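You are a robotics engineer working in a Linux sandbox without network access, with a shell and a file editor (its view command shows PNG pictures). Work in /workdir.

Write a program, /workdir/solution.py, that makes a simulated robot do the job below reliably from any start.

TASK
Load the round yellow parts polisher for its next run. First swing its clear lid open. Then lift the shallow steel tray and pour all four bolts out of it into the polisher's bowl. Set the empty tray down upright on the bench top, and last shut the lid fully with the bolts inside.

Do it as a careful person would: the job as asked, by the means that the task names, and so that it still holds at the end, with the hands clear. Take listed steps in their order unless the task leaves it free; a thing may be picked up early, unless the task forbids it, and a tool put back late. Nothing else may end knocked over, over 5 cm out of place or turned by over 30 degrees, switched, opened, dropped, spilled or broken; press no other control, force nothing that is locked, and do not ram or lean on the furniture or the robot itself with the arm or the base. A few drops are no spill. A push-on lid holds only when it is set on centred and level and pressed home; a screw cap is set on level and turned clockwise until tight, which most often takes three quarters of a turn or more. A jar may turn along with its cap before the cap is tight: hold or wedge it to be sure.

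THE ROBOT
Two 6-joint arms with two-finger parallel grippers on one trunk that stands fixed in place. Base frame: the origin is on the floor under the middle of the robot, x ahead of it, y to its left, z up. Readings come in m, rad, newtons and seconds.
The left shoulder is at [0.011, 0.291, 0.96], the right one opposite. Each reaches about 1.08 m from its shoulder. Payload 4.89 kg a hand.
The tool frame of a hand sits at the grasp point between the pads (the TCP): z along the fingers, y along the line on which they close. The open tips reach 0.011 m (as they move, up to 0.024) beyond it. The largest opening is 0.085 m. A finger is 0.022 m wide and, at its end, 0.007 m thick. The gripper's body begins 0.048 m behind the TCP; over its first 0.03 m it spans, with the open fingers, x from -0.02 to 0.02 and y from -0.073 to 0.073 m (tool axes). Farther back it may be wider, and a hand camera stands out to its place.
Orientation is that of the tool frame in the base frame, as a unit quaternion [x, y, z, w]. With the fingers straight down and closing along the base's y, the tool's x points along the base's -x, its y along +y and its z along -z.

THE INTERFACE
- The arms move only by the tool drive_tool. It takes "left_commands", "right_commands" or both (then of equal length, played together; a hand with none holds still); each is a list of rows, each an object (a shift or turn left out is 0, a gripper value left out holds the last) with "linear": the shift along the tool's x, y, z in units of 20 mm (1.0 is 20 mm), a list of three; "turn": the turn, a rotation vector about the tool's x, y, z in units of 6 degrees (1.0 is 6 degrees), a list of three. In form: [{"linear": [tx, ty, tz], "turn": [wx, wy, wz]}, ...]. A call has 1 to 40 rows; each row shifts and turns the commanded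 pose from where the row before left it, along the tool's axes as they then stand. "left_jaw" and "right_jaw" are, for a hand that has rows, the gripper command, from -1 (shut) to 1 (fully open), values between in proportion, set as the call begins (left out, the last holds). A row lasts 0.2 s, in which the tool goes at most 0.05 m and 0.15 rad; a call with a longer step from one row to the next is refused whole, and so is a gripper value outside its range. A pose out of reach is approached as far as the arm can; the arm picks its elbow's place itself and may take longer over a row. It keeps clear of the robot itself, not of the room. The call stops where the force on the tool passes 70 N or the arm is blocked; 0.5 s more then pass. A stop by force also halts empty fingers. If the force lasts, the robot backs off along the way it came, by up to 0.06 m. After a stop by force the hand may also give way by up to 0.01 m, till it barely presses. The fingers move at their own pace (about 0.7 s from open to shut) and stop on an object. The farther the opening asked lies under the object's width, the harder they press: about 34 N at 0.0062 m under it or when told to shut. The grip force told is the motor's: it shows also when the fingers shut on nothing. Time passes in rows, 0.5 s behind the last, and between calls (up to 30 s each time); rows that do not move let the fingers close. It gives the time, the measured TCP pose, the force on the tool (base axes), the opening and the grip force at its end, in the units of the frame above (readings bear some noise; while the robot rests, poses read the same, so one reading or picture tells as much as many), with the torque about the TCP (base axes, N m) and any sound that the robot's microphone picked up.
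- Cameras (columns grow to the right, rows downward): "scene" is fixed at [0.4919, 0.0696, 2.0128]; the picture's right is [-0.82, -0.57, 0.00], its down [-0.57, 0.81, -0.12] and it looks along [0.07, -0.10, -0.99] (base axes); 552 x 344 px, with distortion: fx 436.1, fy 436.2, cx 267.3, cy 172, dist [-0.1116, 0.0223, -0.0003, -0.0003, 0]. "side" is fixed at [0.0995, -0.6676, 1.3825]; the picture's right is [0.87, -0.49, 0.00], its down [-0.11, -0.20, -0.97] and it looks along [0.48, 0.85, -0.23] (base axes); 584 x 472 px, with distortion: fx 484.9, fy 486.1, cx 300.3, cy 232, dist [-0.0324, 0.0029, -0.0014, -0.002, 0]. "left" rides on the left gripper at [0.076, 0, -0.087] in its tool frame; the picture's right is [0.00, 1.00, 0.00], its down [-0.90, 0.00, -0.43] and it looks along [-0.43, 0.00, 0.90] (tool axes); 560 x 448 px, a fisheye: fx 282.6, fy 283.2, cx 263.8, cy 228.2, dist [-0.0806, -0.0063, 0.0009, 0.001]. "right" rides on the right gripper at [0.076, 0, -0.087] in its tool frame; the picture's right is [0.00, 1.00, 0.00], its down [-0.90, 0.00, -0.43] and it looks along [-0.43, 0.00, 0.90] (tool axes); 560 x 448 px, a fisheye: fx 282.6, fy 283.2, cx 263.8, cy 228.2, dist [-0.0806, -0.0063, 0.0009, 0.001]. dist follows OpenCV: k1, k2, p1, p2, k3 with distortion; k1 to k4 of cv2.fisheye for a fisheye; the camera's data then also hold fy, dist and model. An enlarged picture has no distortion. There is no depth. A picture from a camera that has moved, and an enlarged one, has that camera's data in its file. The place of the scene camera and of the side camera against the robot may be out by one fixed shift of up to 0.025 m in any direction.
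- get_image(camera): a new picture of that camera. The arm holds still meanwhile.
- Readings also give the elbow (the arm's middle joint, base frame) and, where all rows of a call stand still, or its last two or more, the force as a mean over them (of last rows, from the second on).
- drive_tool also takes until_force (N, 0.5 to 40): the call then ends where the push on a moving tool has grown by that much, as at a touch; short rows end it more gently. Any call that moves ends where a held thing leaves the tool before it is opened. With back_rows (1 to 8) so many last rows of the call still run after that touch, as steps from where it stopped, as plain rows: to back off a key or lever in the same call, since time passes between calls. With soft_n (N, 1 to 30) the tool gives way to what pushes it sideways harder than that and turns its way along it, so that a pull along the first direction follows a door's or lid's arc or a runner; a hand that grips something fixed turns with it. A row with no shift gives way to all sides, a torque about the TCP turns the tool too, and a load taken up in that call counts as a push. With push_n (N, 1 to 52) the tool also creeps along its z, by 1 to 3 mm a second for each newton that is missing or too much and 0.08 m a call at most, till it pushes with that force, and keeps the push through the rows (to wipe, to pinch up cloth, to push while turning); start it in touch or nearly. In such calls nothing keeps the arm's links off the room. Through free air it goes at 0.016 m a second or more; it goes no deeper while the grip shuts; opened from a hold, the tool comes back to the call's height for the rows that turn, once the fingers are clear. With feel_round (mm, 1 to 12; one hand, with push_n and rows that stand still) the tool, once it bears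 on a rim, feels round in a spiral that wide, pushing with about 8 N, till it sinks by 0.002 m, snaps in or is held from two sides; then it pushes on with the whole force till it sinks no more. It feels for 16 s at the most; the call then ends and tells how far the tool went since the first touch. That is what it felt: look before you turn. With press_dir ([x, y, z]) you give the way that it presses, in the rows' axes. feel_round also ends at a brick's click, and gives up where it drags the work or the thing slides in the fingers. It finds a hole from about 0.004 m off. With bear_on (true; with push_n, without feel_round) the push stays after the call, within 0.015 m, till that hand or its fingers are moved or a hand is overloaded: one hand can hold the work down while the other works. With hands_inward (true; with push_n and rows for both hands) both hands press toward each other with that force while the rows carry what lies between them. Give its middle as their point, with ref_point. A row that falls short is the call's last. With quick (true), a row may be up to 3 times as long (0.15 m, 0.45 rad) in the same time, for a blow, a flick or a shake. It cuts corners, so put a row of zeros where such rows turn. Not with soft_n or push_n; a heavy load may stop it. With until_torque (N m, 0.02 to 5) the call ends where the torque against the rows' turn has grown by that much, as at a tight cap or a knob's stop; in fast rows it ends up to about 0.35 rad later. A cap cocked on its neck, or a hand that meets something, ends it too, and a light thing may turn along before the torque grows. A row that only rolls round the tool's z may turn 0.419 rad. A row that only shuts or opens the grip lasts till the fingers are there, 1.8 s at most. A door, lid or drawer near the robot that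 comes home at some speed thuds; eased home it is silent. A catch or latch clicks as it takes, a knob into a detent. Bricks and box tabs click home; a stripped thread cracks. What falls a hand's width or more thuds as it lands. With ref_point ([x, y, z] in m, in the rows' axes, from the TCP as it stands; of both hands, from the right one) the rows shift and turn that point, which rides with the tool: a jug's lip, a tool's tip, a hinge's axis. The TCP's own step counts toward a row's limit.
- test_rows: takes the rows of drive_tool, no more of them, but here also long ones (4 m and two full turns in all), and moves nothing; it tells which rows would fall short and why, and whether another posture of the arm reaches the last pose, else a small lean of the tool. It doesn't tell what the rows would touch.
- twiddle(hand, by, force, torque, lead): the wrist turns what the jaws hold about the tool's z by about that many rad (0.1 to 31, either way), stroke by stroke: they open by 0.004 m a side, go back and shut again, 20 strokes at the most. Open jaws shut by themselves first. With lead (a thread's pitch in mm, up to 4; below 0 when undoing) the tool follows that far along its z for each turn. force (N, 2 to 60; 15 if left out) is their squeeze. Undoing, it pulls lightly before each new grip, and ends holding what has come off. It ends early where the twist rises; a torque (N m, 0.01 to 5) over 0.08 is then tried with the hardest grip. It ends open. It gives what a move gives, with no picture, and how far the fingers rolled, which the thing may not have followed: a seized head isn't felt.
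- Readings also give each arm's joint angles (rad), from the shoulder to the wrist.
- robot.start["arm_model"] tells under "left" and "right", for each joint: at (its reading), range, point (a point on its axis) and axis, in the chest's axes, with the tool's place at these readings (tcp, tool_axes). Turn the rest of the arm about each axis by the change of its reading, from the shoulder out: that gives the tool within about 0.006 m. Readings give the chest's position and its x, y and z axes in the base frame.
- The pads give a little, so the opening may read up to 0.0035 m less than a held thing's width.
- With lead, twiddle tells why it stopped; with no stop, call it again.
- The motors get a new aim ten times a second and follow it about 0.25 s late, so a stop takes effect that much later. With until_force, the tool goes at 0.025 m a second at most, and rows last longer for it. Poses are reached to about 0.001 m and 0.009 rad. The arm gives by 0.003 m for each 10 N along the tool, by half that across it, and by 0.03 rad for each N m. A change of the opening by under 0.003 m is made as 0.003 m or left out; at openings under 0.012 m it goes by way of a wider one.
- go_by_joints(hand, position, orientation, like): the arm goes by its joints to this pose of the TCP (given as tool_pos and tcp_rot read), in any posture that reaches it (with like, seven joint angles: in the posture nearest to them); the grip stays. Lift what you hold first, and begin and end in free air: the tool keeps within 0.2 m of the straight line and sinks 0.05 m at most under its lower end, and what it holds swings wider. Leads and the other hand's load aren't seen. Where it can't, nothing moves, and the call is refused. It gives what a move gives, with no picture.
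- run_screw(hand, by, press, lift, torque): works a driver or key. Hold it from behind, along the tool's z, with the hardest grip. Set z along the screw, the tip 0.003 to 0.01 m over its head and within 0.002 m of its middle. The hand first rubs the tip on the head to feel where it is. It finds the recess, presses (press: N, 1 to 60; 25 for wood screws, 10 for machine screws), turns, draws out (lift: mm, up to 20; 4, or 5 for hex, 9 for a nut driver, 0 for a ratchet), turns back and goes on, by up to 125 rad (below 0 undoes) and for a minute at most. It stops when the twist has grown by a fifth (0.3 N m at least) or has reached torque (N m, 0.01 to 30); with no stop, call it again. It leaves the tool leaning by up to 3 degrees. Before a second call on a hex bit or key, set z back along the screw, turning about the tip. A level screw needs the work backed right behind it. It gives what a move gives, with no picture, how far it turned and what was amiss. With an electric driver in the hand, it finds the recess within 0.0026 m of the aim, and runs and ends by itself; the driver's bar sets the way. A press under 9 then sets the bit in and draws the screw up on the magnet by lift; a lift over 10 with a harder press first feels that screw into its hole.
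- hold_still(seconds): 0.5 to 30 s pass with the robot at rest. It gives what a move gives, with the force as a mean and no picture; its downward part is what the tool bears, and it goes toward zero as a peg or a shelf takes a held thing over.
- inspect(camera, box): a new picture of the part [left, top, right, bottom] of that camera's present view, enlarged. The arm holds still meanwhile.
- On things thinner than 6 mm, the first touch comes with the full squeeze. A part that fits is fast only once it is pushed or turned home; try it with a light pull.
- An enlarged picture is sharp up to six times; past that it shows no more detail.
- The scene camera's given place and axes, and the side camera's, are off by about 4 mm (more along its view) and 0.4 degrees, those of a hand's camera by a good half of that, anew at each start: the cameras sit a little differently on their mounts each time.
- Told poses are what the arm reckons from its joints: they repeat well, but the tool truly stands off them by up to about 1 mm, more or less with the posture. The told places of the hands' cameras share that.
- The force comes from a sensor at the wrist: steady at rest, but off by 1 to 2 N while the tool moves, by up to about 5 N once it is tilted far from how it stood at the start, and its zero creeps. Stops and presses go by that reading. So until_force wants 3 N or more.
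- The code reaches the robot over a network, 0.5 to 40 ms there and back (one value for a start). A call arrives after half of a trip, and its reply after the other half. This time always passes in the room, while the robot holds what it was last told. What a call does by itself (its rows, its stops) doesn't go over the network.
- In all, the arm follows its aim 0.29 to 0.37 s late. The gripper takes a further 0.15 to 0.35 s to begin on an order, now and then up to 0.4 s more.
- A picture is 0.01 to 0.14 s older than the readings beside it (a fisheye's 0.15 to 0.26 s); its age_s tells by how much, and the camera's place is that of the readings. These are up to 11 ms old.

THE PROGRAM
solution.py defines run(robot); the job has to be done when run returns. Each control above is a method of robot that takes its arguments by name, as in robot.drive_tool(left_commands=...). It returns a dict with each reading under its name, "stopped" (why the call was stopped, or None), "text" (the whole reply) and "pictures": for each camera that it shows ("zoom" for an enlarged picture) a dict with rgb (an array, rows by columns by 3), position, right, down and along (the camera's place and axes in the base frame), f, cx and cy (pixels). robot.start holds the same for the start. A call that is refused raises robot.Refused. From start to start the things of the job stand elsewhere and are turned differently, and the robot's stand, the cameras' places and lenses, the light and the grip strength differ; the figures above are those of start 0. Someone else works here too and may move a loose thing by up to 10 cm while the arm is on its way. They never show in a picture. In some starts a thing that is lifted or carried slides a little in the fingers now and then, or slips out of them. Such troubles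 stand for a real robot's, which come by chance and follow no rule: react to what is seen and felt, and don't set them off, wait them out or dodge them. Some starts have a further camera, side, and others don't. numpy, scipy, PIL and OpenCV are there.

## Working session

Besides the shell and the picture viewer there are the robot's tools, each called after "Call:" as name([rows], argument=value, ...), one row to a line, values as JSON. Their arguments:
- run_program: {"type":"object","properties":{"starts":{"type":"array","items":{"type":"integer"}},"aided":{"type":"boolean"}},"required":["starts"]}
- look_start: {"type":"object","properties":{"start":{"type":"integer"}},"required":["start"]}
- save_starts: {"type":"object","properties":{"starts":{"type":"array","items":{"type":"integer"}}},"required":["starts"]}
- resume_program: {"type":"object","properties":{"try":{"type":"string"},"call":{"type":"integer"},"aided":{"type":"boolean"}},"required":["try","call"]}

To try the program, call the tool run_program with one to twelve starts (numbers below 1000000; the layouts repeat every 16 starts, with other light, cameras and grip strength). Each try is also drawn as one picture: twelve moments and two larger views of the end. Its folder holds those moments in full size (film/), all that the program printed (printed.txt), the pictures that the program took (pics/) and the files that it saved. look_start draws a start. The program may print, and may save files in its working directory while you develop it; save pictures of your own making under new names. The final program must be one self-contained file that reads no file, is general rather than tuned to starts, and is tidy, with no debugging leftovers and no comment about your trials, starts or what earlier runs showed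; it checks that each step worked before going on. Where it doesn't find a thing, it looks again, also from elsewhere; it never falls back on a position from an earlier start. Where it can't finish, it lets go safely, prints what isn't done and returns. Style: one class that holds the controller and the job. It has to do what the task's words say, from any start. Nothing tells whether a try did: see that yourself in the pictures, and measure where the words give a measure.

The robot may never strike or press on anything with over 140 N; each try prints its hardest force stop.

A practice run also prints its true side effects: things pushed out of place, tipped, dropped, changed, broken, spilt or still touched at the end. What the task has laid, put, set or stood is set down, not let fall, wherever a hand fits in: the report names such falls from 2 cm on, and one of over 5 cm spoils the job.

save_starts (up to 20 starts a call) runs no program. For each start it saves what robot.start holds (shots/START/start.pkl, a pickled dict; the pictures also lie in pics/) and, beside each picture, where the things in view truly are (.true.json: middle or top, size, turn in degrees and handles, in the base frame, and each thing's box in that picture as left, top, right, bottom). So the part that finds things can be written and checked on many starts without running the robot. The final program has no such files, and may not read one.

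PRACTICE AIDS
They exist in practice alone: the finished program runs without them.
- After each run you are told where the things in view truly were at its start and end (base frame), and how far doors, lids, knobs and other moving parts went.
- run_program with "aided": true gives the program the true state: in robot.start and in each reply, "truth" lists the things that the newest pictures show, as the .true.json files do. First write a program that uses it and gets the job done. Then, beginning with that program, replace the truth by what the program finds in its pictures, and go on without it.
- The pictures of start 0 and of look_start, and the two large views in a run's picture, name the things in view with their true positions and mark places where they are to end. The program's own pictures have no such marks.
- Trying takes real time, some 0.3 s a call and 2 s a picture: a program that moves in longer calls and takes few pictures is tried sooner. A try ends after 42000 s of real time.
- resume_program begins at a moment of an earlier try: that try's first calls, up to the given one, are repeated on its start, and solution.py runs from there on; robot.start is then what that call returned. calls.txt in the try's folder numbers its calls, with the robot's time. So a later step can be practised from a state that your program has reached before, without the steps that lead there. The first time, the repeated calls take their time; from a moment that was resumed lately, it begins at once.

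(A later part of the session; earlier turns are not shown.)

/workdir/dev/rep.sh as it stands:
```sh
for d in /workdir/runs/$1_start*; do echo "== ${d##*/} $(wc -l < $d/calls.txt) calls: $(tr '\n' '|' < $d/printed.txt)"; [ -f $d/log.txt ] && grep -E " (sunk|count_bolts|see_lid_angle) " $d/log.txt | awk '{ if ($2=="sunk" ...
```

View /workdir/pics/m.png

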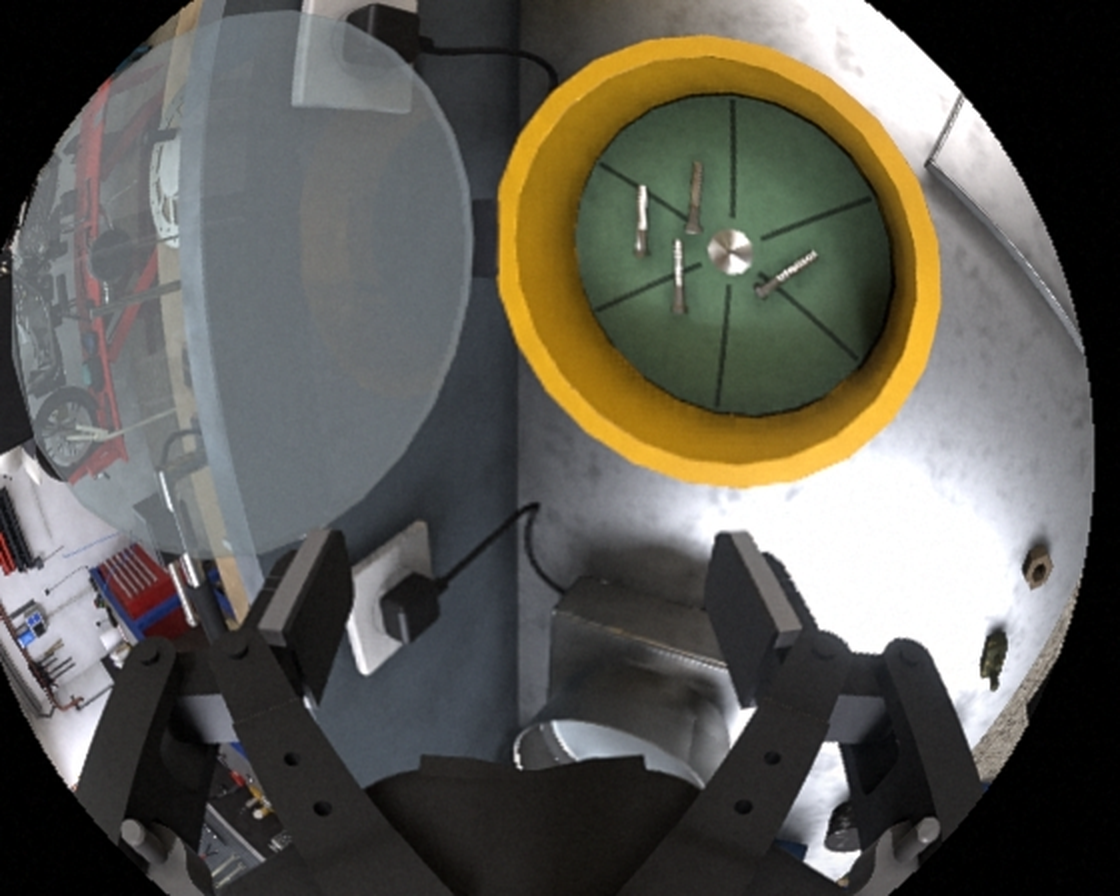

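Call:
run_program(starts=[3108,15013,42422,88887,160008,271833,333338,404043,555564,707069,812350,987663])

```text
start 3108: the program ran to its end; ended at 209 s after 73 calls; force stops 0; side effects: none; picture: runs/024_start3108/film.png
truly, at the start (base frame, m): polisher lid middle [0.711, 0.03, 1.049], turned to -0.0 degrees (shut 0.0, open 95.0); steel parts tray middle [0.447, -0.076, 0.912], turned 155.0 degrees; polisher bowl top [0.72, 0.03, 0.984], turned -90.0 degrees; cover bolt middle [0.511, -0.081, 0.907], turned -115.0 degrees; cover bolt middle [0.49, -0.072, 0.907], turned -109.0 degrees; cover bolt middle [0.471, -0.063, 0.907], turned -115.0 degrees; cover bolt middle [0.45, -0.054, 0.907], turned -109.0 degrees; wash bench top top [0.625, 0.45, 0.9], turned -90.0 degrees
truly, at the end (base frame, m): polisher lid middle [0.711, 0.03, 1.049], turned to -0.0 degrees (shut 0.0, open 95.0); steel parts tray middle [0.477, -0.064, 0.912], turned 155.0 degrees; polisher bowl top [0.72, 0.03, 0.984], turned -90.0 degrees; cover bolt middle [0.688, -0.006, 0.988], turned -56.0 degrees; cover bolt middle [0.651, 0.048, 0.988], turned 125.0 degrees; cover bolt middle [0.676, -0.016, 0.988], turned -81.0 degrees; cover bolt middle [0.663, -0.005, 0.988], turned 106.0 degrees; wash bench top top [0.625, 0.45, 0.9], turned -90.0 degrees
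truly, parts that move: polisher lid turns from 0 (shut) to 95 (open) degrees: -0 at the start, -0 to 93.7 on the way, -0 at the end; polisher switch turns from -12 (shut) to 12 (open) degrees: -12 at the start, -12 to -12 on the way, -12 at the end; polisher disc turns from 0 (shut) to 360 (open) degrees: -0 at the start, -0 to 0.1 on the way, 0.1 at the end; ultrasonic start key slides from 0 (shut) to 4 (open) mm: -0 at the start, -0 to -0 on the way, -0 at the end; eight millimetre o-rings drawer slides from 0 (shut) to 115 (open) mm: 0 at the start, 0 to 0 on the way, 0 at the end; eighteen millimetre o-rings drawer slides from 0 (shut) to 115 (open) mm: -0 at the start, -0 to -0 on the way, -0 at the end
Done.

start 15013: the program ran to its end; ended at 260 s after 96 calls; force stops 0; side effects: none; picture: runs/024_start15013/film.png
truly, at the start (base frame, m): polisher lid middle [0.711, -0.02, 1.049], turned to -0.0 degrees (shut 0.0, open 95.0); steel parts tray middle [0.477, 0.0, 0.912], turned 24.0 degrees; polisher bowl top [0.72, -0.02, 0.984], turned -90.0 degrees; cover bolt middle [0.431, -0.044, 0.907], turned 114.0 degrees; cover bolt middle [0.451, -0.035, 0.907], turned 120.0 degrees; cover bolt middle [0.471, -0.027, 0.907], turned 114.0 degrees; cover bolt middle [0.491, -0.018, 0.907], turned 120.0 degrees; wash bench top top [0.625, 0.4, 0.9], turned -90.0 degrees
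truly, at the end (base frame, m): polisher lid middle [0.711, -0.02, 1.049], turned to -0.0 degrees (shut 0.0, open 95.0); steel parts tray middle [0.471, 0.002, 0.912], turned 24.0 degrees; polisher bowl top [0.72, -0.02, 0.984], turned -90.0 degrees; cover bolt middle [0.695, -0.052, 0.987], turned -19.0 degrees; cover bolt middle [0.754, -0.012, 0.988], turned -73.0 degrees; cover bolt middle [0.727, -0.034, 0.989], turned 179.0 degrees; cover bolt middle [0.704, -0.039, 0.988], turned -42.0 degrees; wash bench top top [0.625, 0.4, 0.9], turned -90.0 degrees
truly, parts that move: polisher lid turns from 0 (shut) to 95 (open) degrees: -0 at the start, -0 to 93.4 on the way, -0 at the end; polisher switch turns from -12 (shut) to 12 (open) degrees: -12 at the start, -12 to -12 on the way, -12 at the end; polisher disc turns from 0 (shut) to 360 (open) degrees: -0 at the start, -0 to -0 on the way, -0 at the end; ultrasonic start key slides from 0 (shut) to 4 (open) mm: -0 at the start, -0 to -0 on the way, -0 at the end; eight millimetre o-rings drawer slides from 0 (shut) to 115 (open) mm: 0 at the start, 0 to 0 on the way, 0 at the end; eighteen millimetre o-rings drawer slides from 0 (shut) to 115 (open) mm: -0 at the start, -0 to -0 on the way, -0 at the end; twenty millimetre oil seals drawer slides from 0 (shut) to 115 (open) mm: 0 at the start, 0 to 0 on the way, 0 at the end
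The tray slipped out of the fingers.
The tray isn't empty yet; taking it anew.
Done.

start 42422: the program ran to its end; ended at 207 s after 73 calls; force stops 0; side effects: none; picture: runs/024_start42422/film.png
truly, at the start (base frame, m): polisher lid middle [0.761, 0.03, 1.049], turned to -0.0 degrees (shut 0.0, open 95.0); steel parts tray middle [0.529, -0.103, 0.912], turned -25.0 degrees; polisher bowl top [0.77, 0.03, 0.984], turned -90.0 degrees; cover bolt middle [0.465, -0.097, 0.907], turned 65.0 degrees; cover bolt middle [0.485, -0.107, 0.907], turned 71.0 degrees; cover bolt middle [0.505, -0.116, 0.907], turned 65.0 degrees; cover bolt middle [0.525, -0.126, 0.907], turned 71.0 degrees; wash bench top top [0.675, 0.45, 0.9], turned -90.0 degrees
truly, at the end (base frame, m): polisher lid middle [0.761, 0.03, 1.049], turned to -0.0 degrees (shut 0.0, open 95.0); steel parts tray middle [0.534, -0.097, 0.912], turned -25.0 degrees; cover bolt middle [0.698, 0.008, 0.987], turned 40.0 degrees; cover bolt middle [0.776, -0.051, 0.988], turned 19.0 degrees; cover bolt middle [0.777, -0.034, 0.988], turned 46.0 degrees; cover bolt middle [0.769, 0.009, 0.988], turned -37.0 degrees; wash bench top top [0.675, 0.45, 0.9], turned -90.0 degrees
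truly, parts that move: polisher lid turns from 0 (shut) to 95 (open) degrees: -0 at the start, -0 to 92.8 on the way, -0 at the end; polisher switch turns from -12 (shut) to 12 (open) degrees: -12 at the start, -12 to -12 on the way, -12 at the end; polisher disc turns from 0 (shut) to 360 (open) degrees: -0 at the start, -0 to -0 on the way, 0 at the end; ultrasonic start key slides from 0 (shut) to 4 (open) mm: -0 at the start, -0 to -0 on the way, -0 at the end; eight millimetre o-rings drawer slides from 0 (shut) to 115 (open) mm: 0 at the start, 0 to 0 on the way, 0 at the end; eighteen millimetre o-rings drawer slides from 0 (shut) to 115 (open) mm: -0 at the start, -0 to -0 on the way, -0 at the end; twenty millimetre oil seals drawer slides from 0 (shut) to 115 (open) mm: 0 at the start, 0 to 0 on the way, 0 at the end
Done.

start 88887: the program ran to its end; ended at 194 s after 72 calls; force stops 0; side effects: none; picture: runs/024_start88887/film.png
truly, at the start (base frame, m): polisher lid middle [0.811, 0.08, 1.049], turned to -0.0 degrees (shut 0.0, open 95.0); steel parts tray middle [0.59, -0.067, 0.912], turned -94.0 degrees; polisher bowl top [0.82, 0.08, 0.984], turned -90.0 degrees; cover bolt middle [0.572, -0.006, 0.907], turned -4.0 degrees; cover bolt middle [0.571, -0.028, 0.907], turned 2.0 degrees; cover bolt middle [0.569, -0.05, 0.907], turned -4.0 degrees; cover bolt middle [0.568, -0.072, 0.907], turned 2.0 degrees; wash bench top top [0.725, 0.5, 0.9], turned -90.0 degrees
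truly, at the end (base frame, m): polisher lid middle [0.811, 0.08, 1.049], turned to -0.0 degrees (shut 0.0, open 95.0); steel parts tray middle [0.588, -0.066, 0.912], turned -94.0 degrees; cover bolt middle [0.795, 0.087, 0.987], turned 121.0 degrees; cover bolt middle [0.78, 0.065, 0.988], turned 15.0 degrees; cover bolt middle [0.747, 0.067, 0.987], turned -45.0 degrees; cover bolt middle [0.809, 0.087, 0.992], turned 34.0 degrees; wash bench top top [0.725, 0.5, 0.9], turned -90.0 degrees
truly, parts that move: polisher lid turns from 0 (shut) to 95 (open) degrees: -0 at the start, -0 to 93.6 on the way, -0 at the end; polisher switch turns from -12 (shut) to 12 (open) degrees: -12 at the start, -12 to -12 on the way, -12 at the end; polisher disc turns from 0 (shut) to 360 (open) degrees: -0 at the start, -0 to -0 on the way, 0 at the end; ultrasonic start key slides from 0 (shut) to 4 (open) mm: -0 at the start, -0 to -0 on the way, -0 at the end; eight millimetre o-rings drawer slides from 0 (shut) to 115 (open) mm: 0 at the start, 0 to 0 on the way, 0 at the end; eighteen millimetre o-rings drawer slides from 0 (shut) to 115 (open) mm: -0 at the start, -0 to -0 on the way, -0 at the end; twenty millimetre oil seals drawer slides from 0 (shut) to 115 (open) mm: 0 at the start, 0 to 0 on the way, 0 at the end; ten millimetre sump rings drawer slides from 0 (shut) to 115 (open) mm: 0 at the start, 0 to 0 on the way, 0 at the end
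Done.

start 160008: the program ran to its end; ended at 203 s after 73 calls; force stops 0; side effects: none; picture: runs/024_start160008/film.png
truly, at the start (base frame, m): polisher lid middle [0.711, 0.03, 1.049], turned to -0.0 degrees (shut 0.0, open 95.0); steel parts tray middle [0.449, -0.037, 0.912], turned 129.0 degrees; polisher bowl top [0.72, 0.03, 0.984], turned -90.0 degrees; cover bolt middle [0.504, -0.07, 0.907], turned -141.0 degrees; cover bolt middle [0.49, -0.053, 0.907], turned -135.0 degrees; cover bolt middle [0.476, -0.036, 0.907], turned -141.0 degrees; cover bolt middle [0.462, -0.018, 0.907], turned -135.0 degrees; wash bench top top [0.625, 0.45, 0.9], turned -90.0 degrees
truly, at the end (base frame, m): polisher lid middle [0.711, 0.03, 1.049], turned to -0.0 degrees (shut 0.0, open 95.0); steel parts tray middle [0.487, -0.027, 0.912], turned 129.0 degrees; cover bolt middle [0.701, 0.017, 0.996], turned -117.0 degrees; cover bolt middle [0.702, 0.012, 0.992], turned -47.0 degrees; cover bolt middle [0.712, 0.002, 0.987], turned 21.0 degrees; cover bolt middle [0.658, 0.023, 0.988], turned -147.0 degrees; wash bench top top [0.625, 0.45, 0.9], turned -90.0 degrees
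truly, parts that move: polisher lid turns from 0 (shut) to 95 (open) degrees: -0 at the start, -0 to 94.7 on the way, -0 at the end; polisher switch turns from -12 (shut) to 12 (open) degrees: -12 at the start, -12 to -12 on the way, -12 at the end; polisher disc turns from 0 (shut) to 360 (open) degrees: -0 at the start, -0 to -0 on the way, 0 at the end; ultrasonic start key slides from 0 (shut) to 4 (open) mm: -0 at the start, -0 to -0 on the way, -0 at the end; eight millimetre o-rings drawer slides from 0 (shut) to 115 (open) mm: 0 at the start, 0 to 0 on the way, 0 at the end; eighteen millimetre o-rings drawer slides from 0 (shut) to 115 (open) mm: -0 at the start, -0 to -0 on the way, -0 at the end
Done.

start 271833: the program ran to its end; ended at 210 s after 75 calls; force stops 0; side effects: none; picture: runs/024_start271833/film.png
truly, at the start (base frame, m): polisher lid middle [0.761, 0.03, 1.049], turned to -0.0 degrees (shut 0.0, open 95.0); steel parts tray middle [0.495, -0.114, 0.912], turned 83.0 degrees; polisher bowl top [0.77, 0.03, 0.984], turned -90.0 degrees; cover bolt middle [0.51, -0.176, 0.907], turned 173.0 degrees; cover bolt middle [0.512, -0.154, 0.907], turned 179.0 degrees; cover bolt middle [0.515, -0.133, 0.907], turned 173.0 degrees; cover bolt middle [0.517, -0.111, 0.907], turned 179.0 degrees; wash bench top top [0.675, 0.45, 0.9], turned -90.0 degrees
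truly, at the end (base frame, m): polisher lid middle [0.761, 0.03, 1.049], turned to -0.0 degrees (shut 0.0, open 95.0); steel parts tray middle [0.524, -0.099, 0.912], turned 83.0 degrees; polisher bowl top [0.77, 0.03, 0.984], turned -90.0 degrees; cover bolt middle [0.733, 0.022, 0.987], turned -105.0 degrees; cover bolt middle [0.746, 0.033, 0.987], turned 75.0 degrees; cover bolt middle [0.697, 0.011, 0.988], turned -75.0 degrees; cover bolt middle [0.719, 0.039, 0.989], turned 97.0 degrees; wash bench top top [0.675, 0.45, 0.9], turned -90.0 degrees
truly, parts that move: polisher lid turns from 0 (shut) to 95 (open) degrees: -0 at the start, -0 to 92.7 on the way, -0 at the end; polisher switch turns from -12 (shut) to 12 (open) degrees: -12 at the start, -12 to -12 on the way, -12 at the end; polisher disc turns from 0 (shut) to 360 (open) degrees: -0 at the start, -0 to -0 on the way, 0 at the end; ultrasonic start key slides from 0 (shut) to 4 (open) mm: -0 at the start, -0 to -0 on the way, -0 at the end; eight millimetre o-rings drawer slides from 0 (shut) to 115 (open) mm: 0 at the start, 0 to 0 on the way, 0 at the end; eighteen millimetre o-rings drawer slides from 0 (shut) to 115 (open) mm: -0 at the start, -0 to -0 on the way, -0 at the end; twenty millimetre oil seals drawer slides from 0 (shut) to 115 (open) mm: 0 at the start, 0 to 0 on the way, 0 at the end; ten millimetre sump rings drawer slides from 0 (shut) to 115 (open) mm: 0 at the start, 0 to 0 on the way, 0 at the end
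Done.

start 333338: the program ran to its end; ended at 208 s after 73 calls; force stops 0; side effects: none; picture: runs/024_start333338/film.png
truly, at the start (base frame, m): polisher lid middle [0.811, 0.03, 1.049], turned to -0.0 degrees (shut 0.0, open 95.0); steel parts tray middle [0.536, -0.091, 0.912], turned 151.0 degrees; polisher bowl top [0.82, 0.03, 0.984], turned -90.0 degrees; cover bolt middle [0.599, -0.101, 0.907], turned -119.0 degrees; cover bolt middle [0.58, -0.09, 0.907], turned -113.0 degrees; cover bolt middle [0.561, -0.08, 0.907], turned -119.0 degrees; cover bolt middle [0.541, -0.069, 0.907], turned -113.0 degrees; wash bench top top [0.725, 0.45, 0.9], turned -90.0 degrees
truly, at the end (base frame, m): polisher lid middle [0.811, 0.03, 1.049], turned to -0.0 degrees (shut 0.0, open 95.0); steel parts tray middle [0.572, -0.075, 0.912], turned 151.0 degrees; cover bolt middle [0.818, -0.005, 0.992], turned 102.0 degrees; cover bolt middle [0.824, 0.045, 0.988], turned 170.0 degrees; cover bolt middle [0.821, 0.007, 0.988], turned 155.0 degrees; cover bolt middle [0.818, 0.052, 0.988], turned 176.0 degrees; wash bench top top [0.725, 0.45, 0.9], turned -90.0 degrees
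truly, parts that move: polisher lid turns from 0 (shut) to 95 (open) degrees: -0 at the start, -0 to 95 on the way, -0 at the end; polisher switch turns from -12 (shut) to 12 (open) degrees: -12 at the start, -12 to -12 on the way, -12 at the end; polisher disc turns from 0 (shut) to 360 (open) degrees: -0 at the start, -0 to -0 on the way, 0 at the end; ultrasonic start key slides from 0 (shut) to 4 (open) mm: -0 at the start, -0 to -0 on the way, -0 at the end; eight millimetre o-rings drawer slides from 0 (shut) to 115 (open) mm: 0 at the start, 0 to 0 on the way, 0 at the end; eighteen millimetre o-rings drawer slides from 0 (shut) to 115 (open) mm: -0 at the start, -0 to -0 on the way, -0 at the end
Done.

start 404043: the program ran to its end; ended at 204 s after 73 calls; force stops 0; side effects: none; picture: runs/024_start404043/film.png
truly, at the start (base frame, m): polisher lid middle [0.761, 0.08, 1.049], turned to -0.0 degrees (shut 0.0, open 95.0); steel parts tray middle [0.536, 0.098, 0.912], turned 175.0 degrees; polisher bowl top [0.77, 0.08, 0.984], turned -90.0 degrees; cover bolt middle [0.598, 0.114, 0.907], turned -95.0 degrees; cover bolt middle [0.576, 0.116, 0.907], turned -89.0 degrees; cover bolt middle [0.554, 0.118, 0.907], turned -95.0 degrees; cover bolt middle [0.532, 0.12, 0.907], turned -89.0 degrees; wash bench top top [0.675, 0.5, 0.9], turned -90.0 degrees
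truly, at the end (base frame, m): polisher lid middle [0.761, 0.08, 1.049], turned to -0.0 degrees (shut 0.0, open 95.0); steel parts tray middle [0.536, 0.099, 0.912], turned 175.0 degrees; polisher bowl top [0.77, 0.08, 0.984], turned -90.0 degrees; cover bolt middle [0.791, 0.105, 0.987], turned -46.0 degrees; cover bolt middle [0.733, 0.121, 0.988], turned -62.0 degrees; cover bolt middle [0.812, 0.113, 0.988], turned -166.0 degrees; cover bolt middle [0.742, 0.06, 0.988], turned 130.0 degrees; wash bench top top [0.675, 0.5, 0.9], turned -90.0 degrees
truly, parts that move: polisher lid turns from 0 (shut) to 95 (open) degrees: -0 at the start, -0 to 95 on the way, -0 at the end; polisher switch turns from -12 (shut) to 12 (open) degrees: -12 at the start, -12 to -12 on the way, -12 at the end; polisher disc turns from 0 (shut) to 360 (open) degrees: -0 at the start, -0 to -0 on the way, 0 at the end; ultrasonic start key slides from 0 (shut) to 4 (open) mm: -0 at the start, -0 to -0 on the way, -0 at the end; eight millimetre o-rings drawer slides from 0 (shut) to 115 (open) mm: 0 at the start, 0 to 0 on the way, 0 at the end; eighteen millimetre o-rings drawer slides from 0 (shut) to 115 (open) mm: -0 at the start, -0 to -0 on the way, -0 at the end; twenty millimetre oil seals drawer slides from 0 (shut) to 115 (open) mm: 0 at the start, 0 to 0 on the way, 0 at the end
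Done.

start 555564: the program ran to its end; ended at 134 s after 57 calls; force stops 0; side effects: cover bolt on the floor; cover bolt on the floor; cover bolt on the floor; parts tray was dropped, not set down; picture: runs/024_start555564/film.png
truly, at the start (base frame, m): polisher lid middle [0.761, 0.08, 1.049], turned to -0.0 degrees (shut 0.0, open 95.0); steel parts tray middle [0.506, -0.094, 0.912], turned 9.0 degrees; polisher bowl top [0.77, 0.08, 0.984], turned -90.0 degrees; cover bolt middle [0.45, -0.126, 0.907], turned 99.0 degrees; cover bolt middle [0.472, -0.122, 0.907], turned 105.0 degrees; cover bolt middle [0.494, -0.118, 0.907], turned 99.0 degrees; cover bolt middle [0.516, -0.115, 0.907], turned 105.0 degrees; wash bench top top [0.675, 0.5, 0.9], turned -90.0 degrees
truly, at the end (base frame, m): polisher lid middle [0.883, 0.08, 1.172], turned to 93.1 degrees (shut 0.0, open 95.0); steel parts tray middle [0.798, -0.367, 0.012], turned 132.0 degrees; polisher bowl top [0.77, 0.08, 0.984], turned -90.0 degrees; cover bolt middle [0.913, -1.697, 0.003], turned -11.0 degrees; cover bolt middle [0.14, -0.153, 0.049], turned -94.0 degrees; cover bolt middle [-0.134, -1.179, 0.004], turned -94.0 degrees; cover bolt middle [0.303, -0.819, 0.004], turned -2.0 degrees; wash bench top top [0.675, 0.5, 0.9], turned -90.0 degrees
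truly, parts that move: polisher lid turns from 0 (shut) to 95 (open) degrees: -0 at the start, -0 to 93.1 on the way, 93.1 at the end; polisher switch turns from -12 (shut) to 12 (open) degrees: -12 at the start, -12 to -12 on the way, -12 at the end; polisher disc turns from 0 (shut) to 360 (open) degrees: -0 at the start, -0 to -0 on the way, 0 at the end; ultrasonic start key slides from 0 (shut) to 4 (open) mm: -0 at the start, -0 to -0 on the way, -0 at the end; eight millimetre o-rings drawer slides from 0 (shut) to 115 (open) mm: 0 at the start, 0 to 0 on the way, 0 at the end; eighteen millimetre o-rings drawer slides from 0 (shut) to 115 (open) mm: -0 at the start, -0 to -0 on the way, -0 at the end; twenty millimetre oil seals drawer slides from 0 (shut) to 115 (open) mm: 0 at the start, 0 to 0 on the way, 0 at the end; ten millimetre sump rings drawer slides from 0 (shut) to 115 (open) mm: 0 at the start, 0 to 0 on the way, 0 at the end
The tray slipped out of the fingers.
The tray isn't empty yet; taking it anew.
Stopped: the tray isn't to be seen standing on the bench.
Not done, or not seen to be done: pour all the bolts into the bowl; set the tray down; shut the lid.

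start 707069: the program ran to its end; ended at 311 s after 124 calls; force stops 0; side effects: none; picture: runs/024_start707069/film.png
truly, at the start (base frame, m): polisher lid middle [0.761, 0.03, 1.049], turned to -0.0 degrees (shut 0.0, open 95.0); steel parts tray middle [0.518, -0.108, 0.912], turned 23.0 degrees; polisher bowl top [0.77, 0.03, 0.984], turned -90.0 degrees; cover bolt middle [0.472, -0.152, 0.907], turned 113.0 degrees; cover bolt middle [0.492, -0.143, 0.907], turned 119.0 degrees; cover bolt middle [0.512, -0.135, 0.907], turned 113.0 degrees; cover bolt middle [0.532, -0.126, 0.907], turned 119.0 degrees; wash bench top top [0.675, 0.45, 0.9], turned -90.0 degrees
truly, at the end (base frame, m): polisher lid middle [0.761, 0.03, 1.049], turned to -0.0 degrees (shut 0.0, open 95.0); steel parts tray middle [0.553, -0.091, 0.912], turned 23.0 degrees; polisher bowl top [0.77, 0.03, 0.984], turned -90.0 degrees; cover bolt middle [0.691, 0.038, 0.988], turned -90.0 degrees; cover bolt middle [0.729, 0.017, 0.988], turned 149.0 degrees; cover bolt middle [0.76, 0.054, 0.988], turned -105.0 degrees; cover bolt middle [0.759, -0.002, 0.988], turned 103.0 degrees; wash bench top top [0.675, 0.45, 0.9], turned -90.0 degrees
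truly, parts that move: polisher lid turns from 0 (shut) to 95 (open) degrees: -0 at the start, -0 to 93.6 on the way, -0 at the end; polisher switch turns from -12 (shut) to 12 (open) degrees: -12 at the start, -12 to -12 on the way, -12 at the end; polisher disc turns from 0 (shut) to 360 (open) degrees: -0 at the start, -0 to -0 on the way, -0 at the end; ultrasonic start key slides from 0 (shut) to 4 (open) mm: -0 at the start, -0 to -0 on the way, -0 at the end; eight millimetre o-rings drawer slides from 0 (shut) to 115 (open) mm: 0 at the start, 0 to 0 on the way, 0 at the end; eighteen millimetre o-rings drawer slides from 0 (shut) to 115 (open) mm: -0 at the start, -0 to -0 on the way, -0 at the end; twenty millimetre oil seals drawer slides from 0 (shut) to 115 (open) mm: 0 at the start, 0 to 0 on the way, 0 at the end; ten millimetre sump rings drawer slides from 0 (shut) to 115 (open) mm: 0 at the start, 0 to 0 on the way, 0 at the end
The tray is empty, but only 3 bolts can be told apart in the bowl; one may lie under the others.
Not done, or not seen to be done: pour all the bolts into the bowl.

start 812350: the program ran to its end; ended at 264 s after 102 calls; force stops 0; side effects: none; picture: runs/024_start812350/film.png
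truly, at the start (base frame, m): polisher lid middle [0.711, 0.08, 1.049], turned to -0.0 degrees (shut 0.0, open 95.0); steel parts tray middle [0.489, -0.024, 0.912], turned -159.0 degrees; polisher bowl top [0.72, 0.08, 0.984], turned -90.0 degrees; cover bolt middle [0.537, 0.018, 0.907], turned -69.0 degrees; cover bolt middle [0.517, 0.01, 0.907], turned -63.0 degrees; cover bolt middle [0.496, 0.002, 0.907], turned -69.0 degrees; cover bolt middle [0.475, -0.006, 0.907], turned -63.0 degrees; wash bench top top [0.625, 0.5, 0.9], turned -90.0 degrees
truly, at the end (base frame, m): polisher lid middle [0.711, 0.08, 1.049], turned to -0.0 degrees (shut 0.0, open 95.0); steel parts tray middle [0.487, -0.022, 0.912], turned -159.0 degrees; cover bolt middle [0.671, 0.088, 0.988], turned -80.0 degrees; cover bolt middle [0.717, 0.063, 0.988], turned -4.0 degrees; cover bolt middle [0.649, 0.101, 0.988], turned -33.0 degrees; cover bolt middle [0.681, 0.134, 0.988], turned -114.0 degrees; wash bench top top [0.625, 0.5, 0.9], turned -90.0 degrees
truly, parts that move: polisher lid turns from 0 (shut) to 95 (open) degrees: -0 at the start, -0 to 92.8 on the way, -0 at the end; polisher switch turns from -12 (shut) to 12 (open) degrees: -12 at the start, -12 to -12 on the way, -12 at the end; polisher disc turns from 0 (shut) to 360 (open) degrees: -0 at the start, -0 to -0 on the way, -0 at the end; ultrasonic start key slides from 0 (shut) to 4 (open) mm: -0 at the start, -0 to -0 on the way, -0 at the end; eight millimetre o-rings drawer slides from 0 (shut) to 115 (open) mm: 0 at the start, 0 to 0 on the way, 0 at the end; eighteen millimetre o-rings drawer slides from 0 (shut) to 115 (open) mm: -0 at the start, -0 to -0 on the way, -0 at the end; twenty millimetre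 oil seals drawer slides from 0 (shut) to 115 (open) mm: 0 at the start, 0 to 0 on the way, 0 at the end; ten millimetre sump rings drawer slides from 0 (shut) to 115 (open) mm: 0 at the start, 0 to 0 on the way, 0 at the end
The tray isn't empty yet; taking it anew.
Done.

start 987663: the program ran to its end; ended at 209 s after 74 calls; force stops 0; side effects: none; picture: runs/024_start987663/film.png
truly, at the start (base frame, m): polisher lid middle [0.711, 0.08, 1.049], turned to -0.0 degrees (shut 0.0, open 95.0); steel parts tray middle [0.46, -0.033, 0.912], turned 152.0 degrees; polisher bowl top [0.72, 0.08, 0.984], turned -90.0 degrees; cover bolt middle [0.523, -0.042, 0.907], turned -118.0 degrees; cover bolt middle [0.504, -0.031, 0.907], turned -112.0 degrees; cover bolt middle [0.484, -0.021, 0.907], turned -118.0 degrees; cover bolt middle [0.465, -0.011, 0.907], turned -112.0 degrees; wash bench top top [0.625, 0.5, 0.9], turned -90.0 degrees
truly, at the end (base frame, m): polisher lid middle [0.711, 0.08, 1.049], turned to -0.0 degrees (shut 0.0, open 95.0); steel parts tray middle [0.478, -0.024, 0.912], turned 153.0 degrees; cover bolt middle [0.703, 0.008, 0.991], turned -156.0 degrees; cover bolt middle [0.709, 0.099, 0.988], turned -147.0 degrees; cover bolt middle [0.722, 0.018, 0.988], turned 109.0 degrees; cover bolt middle [0.713, 0.092, 0.992], turned -169.0 degrees; wash bench top top [0.625, 0.5, 0.9], turned -90.0 degrees
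truly, parts that move: polisher lid turns from 0 (shut) to 95 (open) degrees: -0 at the start, -0 to 92.8 on the way, -0 at the end; polisher switch turns from -12 (shut) to 12 (open) degrees: -12 at the start, -12 to -12 on the way, -12 at the end; polisher disc turns from 0 (shut) to 360 (open) degrees: -0 at the start, -0 to -0 on the way, -0 at the end; ultrasonic start key slides from 0 (shut) to 4 (open) mm: -0 at the start, -0 to -0 on the way, -0 at the end; eight millimetre o-rings drawer slides from 0 (shut) to 115 (open) mm: 0 at the start, 0 to 0 on the way, 0 at the end; eighteen millimetre o-rings drawer slides from 0 (shut) to 115 (open) mm: -0 at the start, -0 to -0 on the way, -0 at the end
Done.
```

View /workdir/runs/024_start555564/film.png

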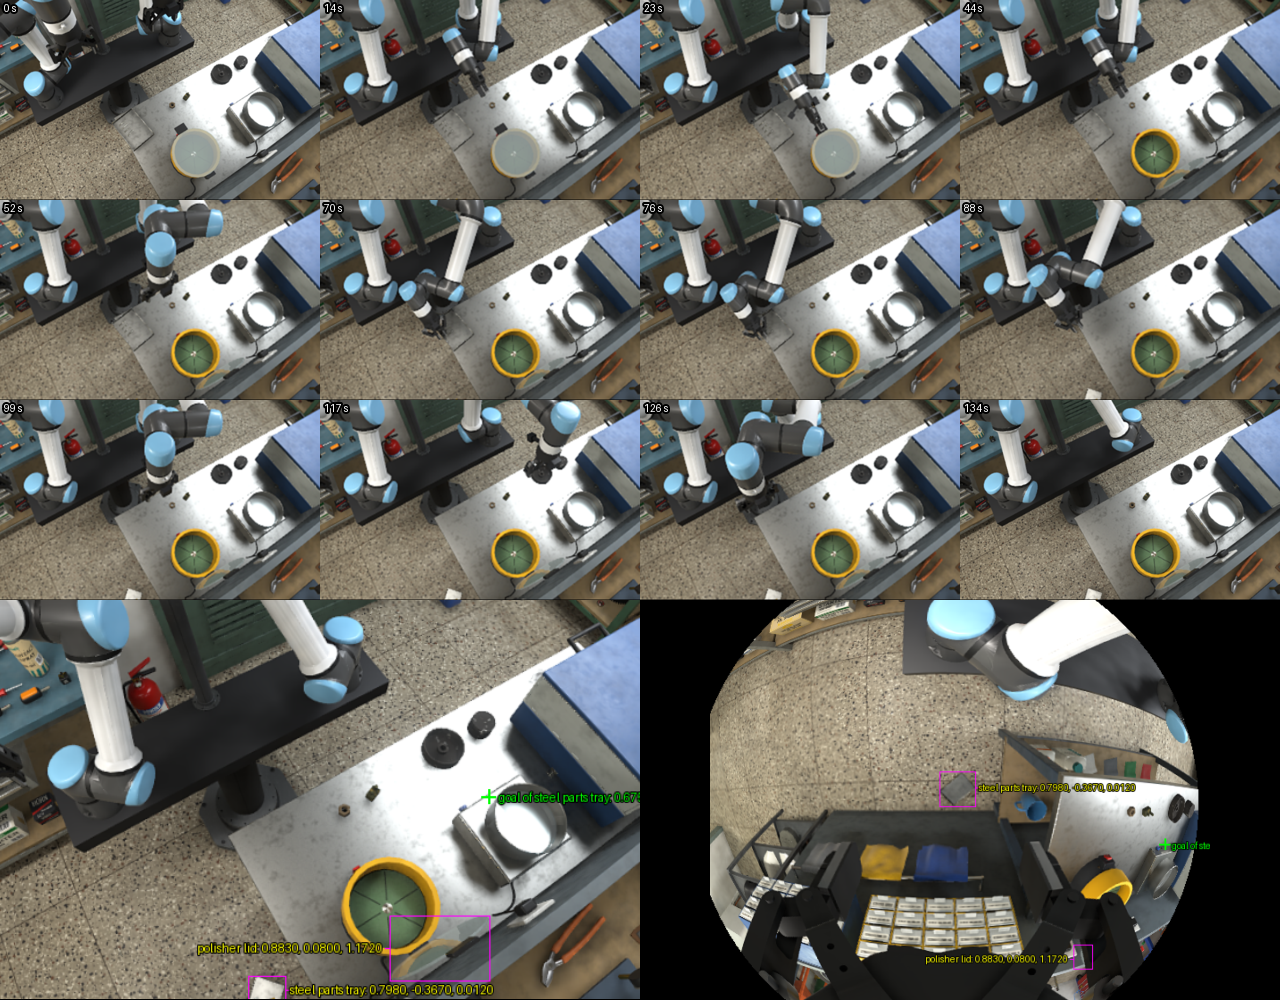

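```bash
cd /workdir && cat runs/024_start555564/calls.txt | tr '\n' ';' | cut -c1-2500; echo; ls runs/024_start555564/pics/*.png | tr '\n' ' '; echo; ls runs/024_start707069/pics/*.png | xargs -n1 basename | tr '\n' ' '; cat dev/t46.py; cat dev/t47.py
```

```text
1 3.9 s drive_tool;2 7.9 s drive_tool;3 8.9 s hold_still;4 8.9 s get_image;5 14.2 s drive_tool;6 15.2 s hold_still;7 15.2 s get_image;8 22.9 s drive_tool;9 38.9 s drive_tool;10 40.3 s drive_tool;11 43.9 s drive_tool;12 44.9 s hold_still;13 44.9 s get_image;14 52.4 s drive_tool;15 53.4 s hold_still;16 53.4 s get_image;17 63.3 s drive_tool;18 64.3 s hold_still;19 64.3 s get_image;20 67.0 s drive_tool;21 68.0 s hold_still;22 68.0 s get_image;23 70.5 s drive_tool;24 73.8 s drive_tool;25 74.7 s drive_tool;26 75.7 s hold_still;27 78.1 s drive_tool;28 79.1 s hold_still;29 79.1 s get_image;30 80.6 s drive_tool;31 81.6 s hold_still;32 86.2 s drive_tool;33 88.5 s drive_tool;34 89.9 s drive_tool;35 91.1 s drive_tool;36 99.4 s drive_tool;37 100.4 s hold_still;38 100.4 s get_image;39 103.5 s drive_tool;40 104.5 s hold_still;41 104.5 s get_image;42 108.5 s drive_tool;43 109.5 s hold_still;44 109.5 s get_image;45 112.5 s drive_tool;46 113.5 s hold_still;47 113.5 s get_image;48 116.9 s drive_tool;49 117.9 s hold_still;50 117.9 s get_image;51 121.5 s drive_tool;52 122.5 s hold_still;53 122.5 s get_image;54 125.6 s drive_tool;55 126.6 s hold_still;56 126.6 s get_image;57 133.6 s drive_tool;

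runs/024_start555564/pics/000_left.png runs/024_start555564/pics/000_right.png runs/024_start555564/pics/000_scene.png runs/024_start555564/pics/000_side.png runs/024_start555564/pics/005_left.png runs/024_start555564/pics/009_left.png runs/024_start555564/pics/018_left.png runs/024_start555564/pics/022_left.png runs/024_start555564/pics/026_left.png runs/024_start555564/pics/029_left.png runs/024_start555564/pics/038_left.png runs/024_start555564/pics/050_left.png runs/024_start555564/pics/053_left.png runs/024_start555564/pics/057_left.png runs/024_start555564/pics/060_left.png runs/024_start555564/pics/064_left.png runs/024_start555564/pics/067_left.png runs/024_start555564/pics/071_left.png 
000_left.png 000_right.png 000_scene.png 000_side.png 005_left.png 009_left.png 018_left.png 022_left.png 026_left.png 029_left.png 038_left.png 046_left.png 052_left.png 056_left.png 060_left.png 068_left.png 074_left.png 077_left.png 080_left.png 084_left.png 088_left.png 091_left.png 099_left.png 106_left.png 111_left.png 115_left.png 118_left.png 125_left.png 129_left.png 132_left.png 135_left.png 138_left.png 152_left.png exec(open('/workdir/dev/tv2.py').read())
import os
fs=sorted(glob.glob(f'/workdir/runs/{sys.argv[1]}/pics/*.png'))[int(sys.argv[2]):int(sys.argv[3])]; ims=[]
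for f in fs:
    im=cv2.resize(cv2.imread(f)[...,::-1],None,fx=.6,fy=.6).copy(); m=json.load(open(f[:-3]+'json'))
    cv2.putText(im,os.path.basename(f)[:3]+' z=%.2f'%m['position'][2],(4,18),0,.6,(255,0,0),2); ims.append(im)
tile(ims,5)
exec(open('/workdir/dev/tv2.py').read())
import os
j=job()
def holds(d):
    cfg=None; out=[]; calls=[l.split() for l in open(d+'/calls.txt')]; times=[float(c[1]) for c in calls if c[-1]=='get_image']
    fs=[f for f in sorted(glob.glob(d+'/pics/*.png')) if not os.path.basename(f).startswith('000')]
    for f,t in zip(fs,times):
        p=load(j,f); rgb=p['rgb'].astype(float)
        # shut fingers: dark next to the middle column
        px=j.project(p,p['tool'][0]+np.array([[0.011,s*0.006,z] for s in (1,-1) for z in (-.01,0,.01)])@p['tool'][1].T)
        dark=j.sample(rgb.max(2).astype(np.float32),px[None]).max()
        if cfg is None:
            if p['tool'][0][2]>.945: continue
            best=max(((j.fit_tray(p,nominal(j,p,s,l,h),h,(0.005,0.0015,0.007),(1,2.5,.5)),(s,l,h)) for s in (1,-1) for l in (40.,25.) for h in (TRAY_HALF,TRAY_HALF[::-1]) if j.tilt(nominal(j,p,s,l,h)[1])<8),key=lambda r:r[0][1],default=None)
            if best is None: continue
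            cfg=best[1]; c,F=nominal(j,p,*cfg); off=(best[0][0][0]-c)@F*[1,0,1]; out.append(f'\n    grip@{t:.0f} {cfg[:2]} {"long" if cfg[2]==TRAY_HALF else "short"}'); continue
        if p['position'][2]>1.27: cfg=None; continue
        c,F=nominal(j,p,*cfg); c=c+F@off
        pose,m,seen=max((j.fit_tray(p,(c+dx*F[:,0]+dz*F[:,2],F),cfg[2],(0.005,0.0015,0.007),(1,2.5,.5)) for dx in (0,.015) for dz in (0,-.012)),key=lambda r:r[1])
        out.append(f'| t{t:.0f} tilt{j.tilt(F):.0f} h{(c[2]-.925)*100:.0f} {((pose[0]-c)@F*1000)[[0,2]].round()} p{np.degrees(Rotation.from_matrix(F.T@pose[1]).as_rotvec())[1]:.0f} {m:.2f}')
    print(d[14:],' '.join(out),flush=True)
for d in sys.argv[1:]: holds('/workdir/runs/'+d)
```

```bash
cd /workdir && grep -l "slipped out" runs/*/printed.txt | sed 's#runs/##; s#/printed.txt##' | tr '\n' ' '; echo; for f in $(grep -l "slipped out" runs/*/printed.txt); do d=$(dirname $f); [ -f $d/log.txt ] && { echo "== $d"; grep -E " plan |leaves|left the|held thing|slipp|lost" $d/log.txt | cut -c1-230; }; done; cat dev/tv2.py
```

```text
015_start27 015_start33 016_start43 019_start51 019_start52 019_start59 020_start131074 020_start20391 020_start900011 021_start57 021_start59 021_start64 022_start71 023_start75 024_start15013 024_start555564 
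== runs/015_start27
53.4 plan [0.546  0.027  0.9261] -170 left 180.0 1 40.0 45.0 (45.0, 150.0)
77.5 plan [0.5369 0.0979 0.9243] 176 left 180.0 1 40.0 45.0 (45.0, 150.0)
134.4 plan [0.5431 0.1946 0.9275] 175 right 180.0 -1 40.0 60.0 (60.0, 120.0)
187.6 plan [0.5412 0.1055 0.925 ] 177 left 180.0 1 40.0 45.0 (45.0, 150.0)
252.8 plan [0.5389 0.1002 0.9256] 176 right 180.0 -1 40.0 60.0 (60.0, 120.0)
== runs/015_start33
54.2 plan [0.5023 0.0048 0.9255] -176 right 180.0 -1 40.0 45.0 (45.0, 120.0)
81.0 plan [0.4912 0.0751 0.9252] 170 right 180.0 -1 40.0 45.0 (45.0, 120.0)
135.6 plan [0.5063 0.1432 0.9276] 170 left 270.0 1 40.0 60.0 (45.0, 150.0)
183.4 plan [0.4909 0.0689 0.926 ] 169 right 180.0 -1 40.0 45.0 (45.0, 120.0)
== runs/021_start57
53.2 plan [ 0.4944 -0.1149  0.9258] 83 ('right', 180.0, -1, 40.0, 45.0, (45.0, 120.0))
126.2 plan [ 0.5259 -0.0918  0.928 ] 85 ('right', 180.0, -1, 40.0, 45.0, (45.0, 120.0))
194.4 plan [ 0.5262 -0.0941  0.928 ] 86 ('right', 270.0, -1, 40.0, 60.0, (45.0, 120.0))
230.2     right [0.4975, -0.0141, 1.0816] F [1.3, -1.5, -1.8] M [0.25, -0.05, 0.14] op 0.0 stopped in row 26 (right hand): the held thing left the tool; the comm
247.2 plan [ 0.5227 -0.0711  0.9269] 103 ('left', 180.0, -1, 40.0, 45.0, (75.0, 150.0))
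282.7     left [0.5862, -0.0477, 0.97] F [-1.6, 0.8, 0.1] M [-0.11, -0.16, 0.09] op 0.0 stopped in row 5 (left hand): the held thing left the tool; the comman
294.3 plan [ 0.5258 -0.071   0.9275] 105 ('right', 270.0, -1, 40.0, 60.0, (45.0, 120.0))
365.5 plan [ 0.5233 -0.099   0.9275] 84 ('left', 270.0, 1, 40.0, 60.0, (60.0, 150.0))
== runs/021_start59
54.1 plan [0.5345 0.1039 0.9221] 175 ('right', 180.0, -1, 40.0, 60.0, (60.0, 135.0))
123.6 plan [0.5335 0.0963 0.921 ] 176 ('left', 180.0, 1, 40.0, 45.0, (45.0, 150.0))
155.9     left [0.5214, 0.0303, 0.9772] F [-1.9, -2.3, -1.3] M [0.22, -0.36, 0.17] op 0.0 stopped in row 6 (left hand): the held thing left the tool; the comman
172.3 plan [0.5363 0.0972 0.9218] 173 ('right', 180.0, -1, 40.0, 60.0, (60.0, 135.0))
== runs/021_start64
53.2 plan [ 0.474  -0.032   0.9221] 118 ('right', 180.0, -1, 40.0, 45.0, (45.0, 135.0))
83.7     right [0.5292, 0.0004, 0.9798] F [-0.5, 1.0, 2.2] M [0.03, 0.06, -0.04] op 0.0 stopped in row 6 (right hand): the held thing left the tool; the comma
95.7 plan [ 0.4762 -0.0366  0.9218] 119 ('right', 180.0, -1, 40.0, 45.0, (45.0, 135.0))
== runs/022_start71
54.4 plan [ 0.5846 -0.0665  0.9267] 86 ('left', 180.0, -1, 40.0, 45.0, (75.0, 150.0))
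82.0     left [0.6526, -0.0656, 1.0269] F [0.8, -3.0, -0.5] M [0.28, 0.04, -0.17] op 0.0 stopped in row 13 (left hand): the held thing left the tool; the comma
93.2 plan [ 0.6172 -0.0673  0.9272] 86 ('left', 270.0, 1, 40.0, 60.0, (60.0, 150.0))
import sys,pickle,glob,time,json; sys.path[:0]=['/workdir/dev']
exec(''.join(open(f'/workdir/dev/v2/p{n}.py').read() for n in (1,2,3)))
np.set_printoptions(precision=1,suppress=True,linewidth=200)
class R: pass
def job():
    r=R(); r.start=pickle.load(open(f'/workdir/shots/0/start.pkl','rb')); return PolisherJob(r)
def tile(ims,cols,name='/workdir/pics/m.png'):
    H=max(i.shape[0] for i in ims);W=max(i.shape[1] for i in ims)
    M=np.zeros((H*((len(ims)+cols-1)//cols),W*cols,3),np.uint8)
    for k,i in enumerate(ims): M[k//cols*H:k//cols*H+i.shape[0],k%cols*W:k%cols*W+i.shape[1]]=i if i.ndim==3 else i[...,None]
    cv2.imwrite(name,M[...,::-1])
def prep(j,p,tool,opening):
    j.settle=lambda h:None; j.robot.get_image=lambda camera:{'pictures':{camera:p}}
    j.state={'left_tool_pos':tool[0],'left_tcp_rot':Rotation.from_matrix(tool[1]).as_quat(),'left_opening':opening}
    p['tool']=tool; return j.look('left')
def load(j,f,opening=.003):
    if f.endswith('pkl'):
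        p=pickle.load(open(f,'rb')); j.polisher=p['polisher']; return prep(j,p,p['tool'],p['opening'])
    p={k:(np.array(v) if isinstance(v,list) else v) for k,v in json.load(open(f[:-3]+'json')).items()}; p['rgb']=cv2.imread(f)[...,::-1].copy()
    Cm=np.column_stack([p['right'],p['down'],p['along']]); a=.4337; c=(1-a*a)**.5; Ct=np.column_stack([[0,1,0],[-c,0,-a],[-a,0,c]])
    A=Rotation.from_matrix(Cm@Ct.T).as_matrix(); return prep(j,p,(p['position']-A@[.076,0,-.087],A),opening)
def nominal(j,p,side,lean=40.,half=TRAY_HALF):
    along,down=np.sin(np.radians(lean)),np.cos(np.radians(lean))
    pos=np.array([-0.015*along,-side*half[1],0.024*down+0.011*along-GRIP_DEPTH]); ax=j.axes(j.turn(LEFT,-lean)@-UP,AHEAD)
    F=p['tool'][1]@ax.T; return p['tool'][0]-F@pos,F
def draw_tray(j,p,pose,half,im=None):
    im=np.ascontiguousarray(p['rgb'][...,:3]).copy() if im is None else im
    for u in j.project(p,pose[0]+j.tray_outline(half)[:72:2]@pose[1].T): cv2.circle(im,tuple(np.round(u).astype(int)),1,(255,0,0),-1)
    return im
```

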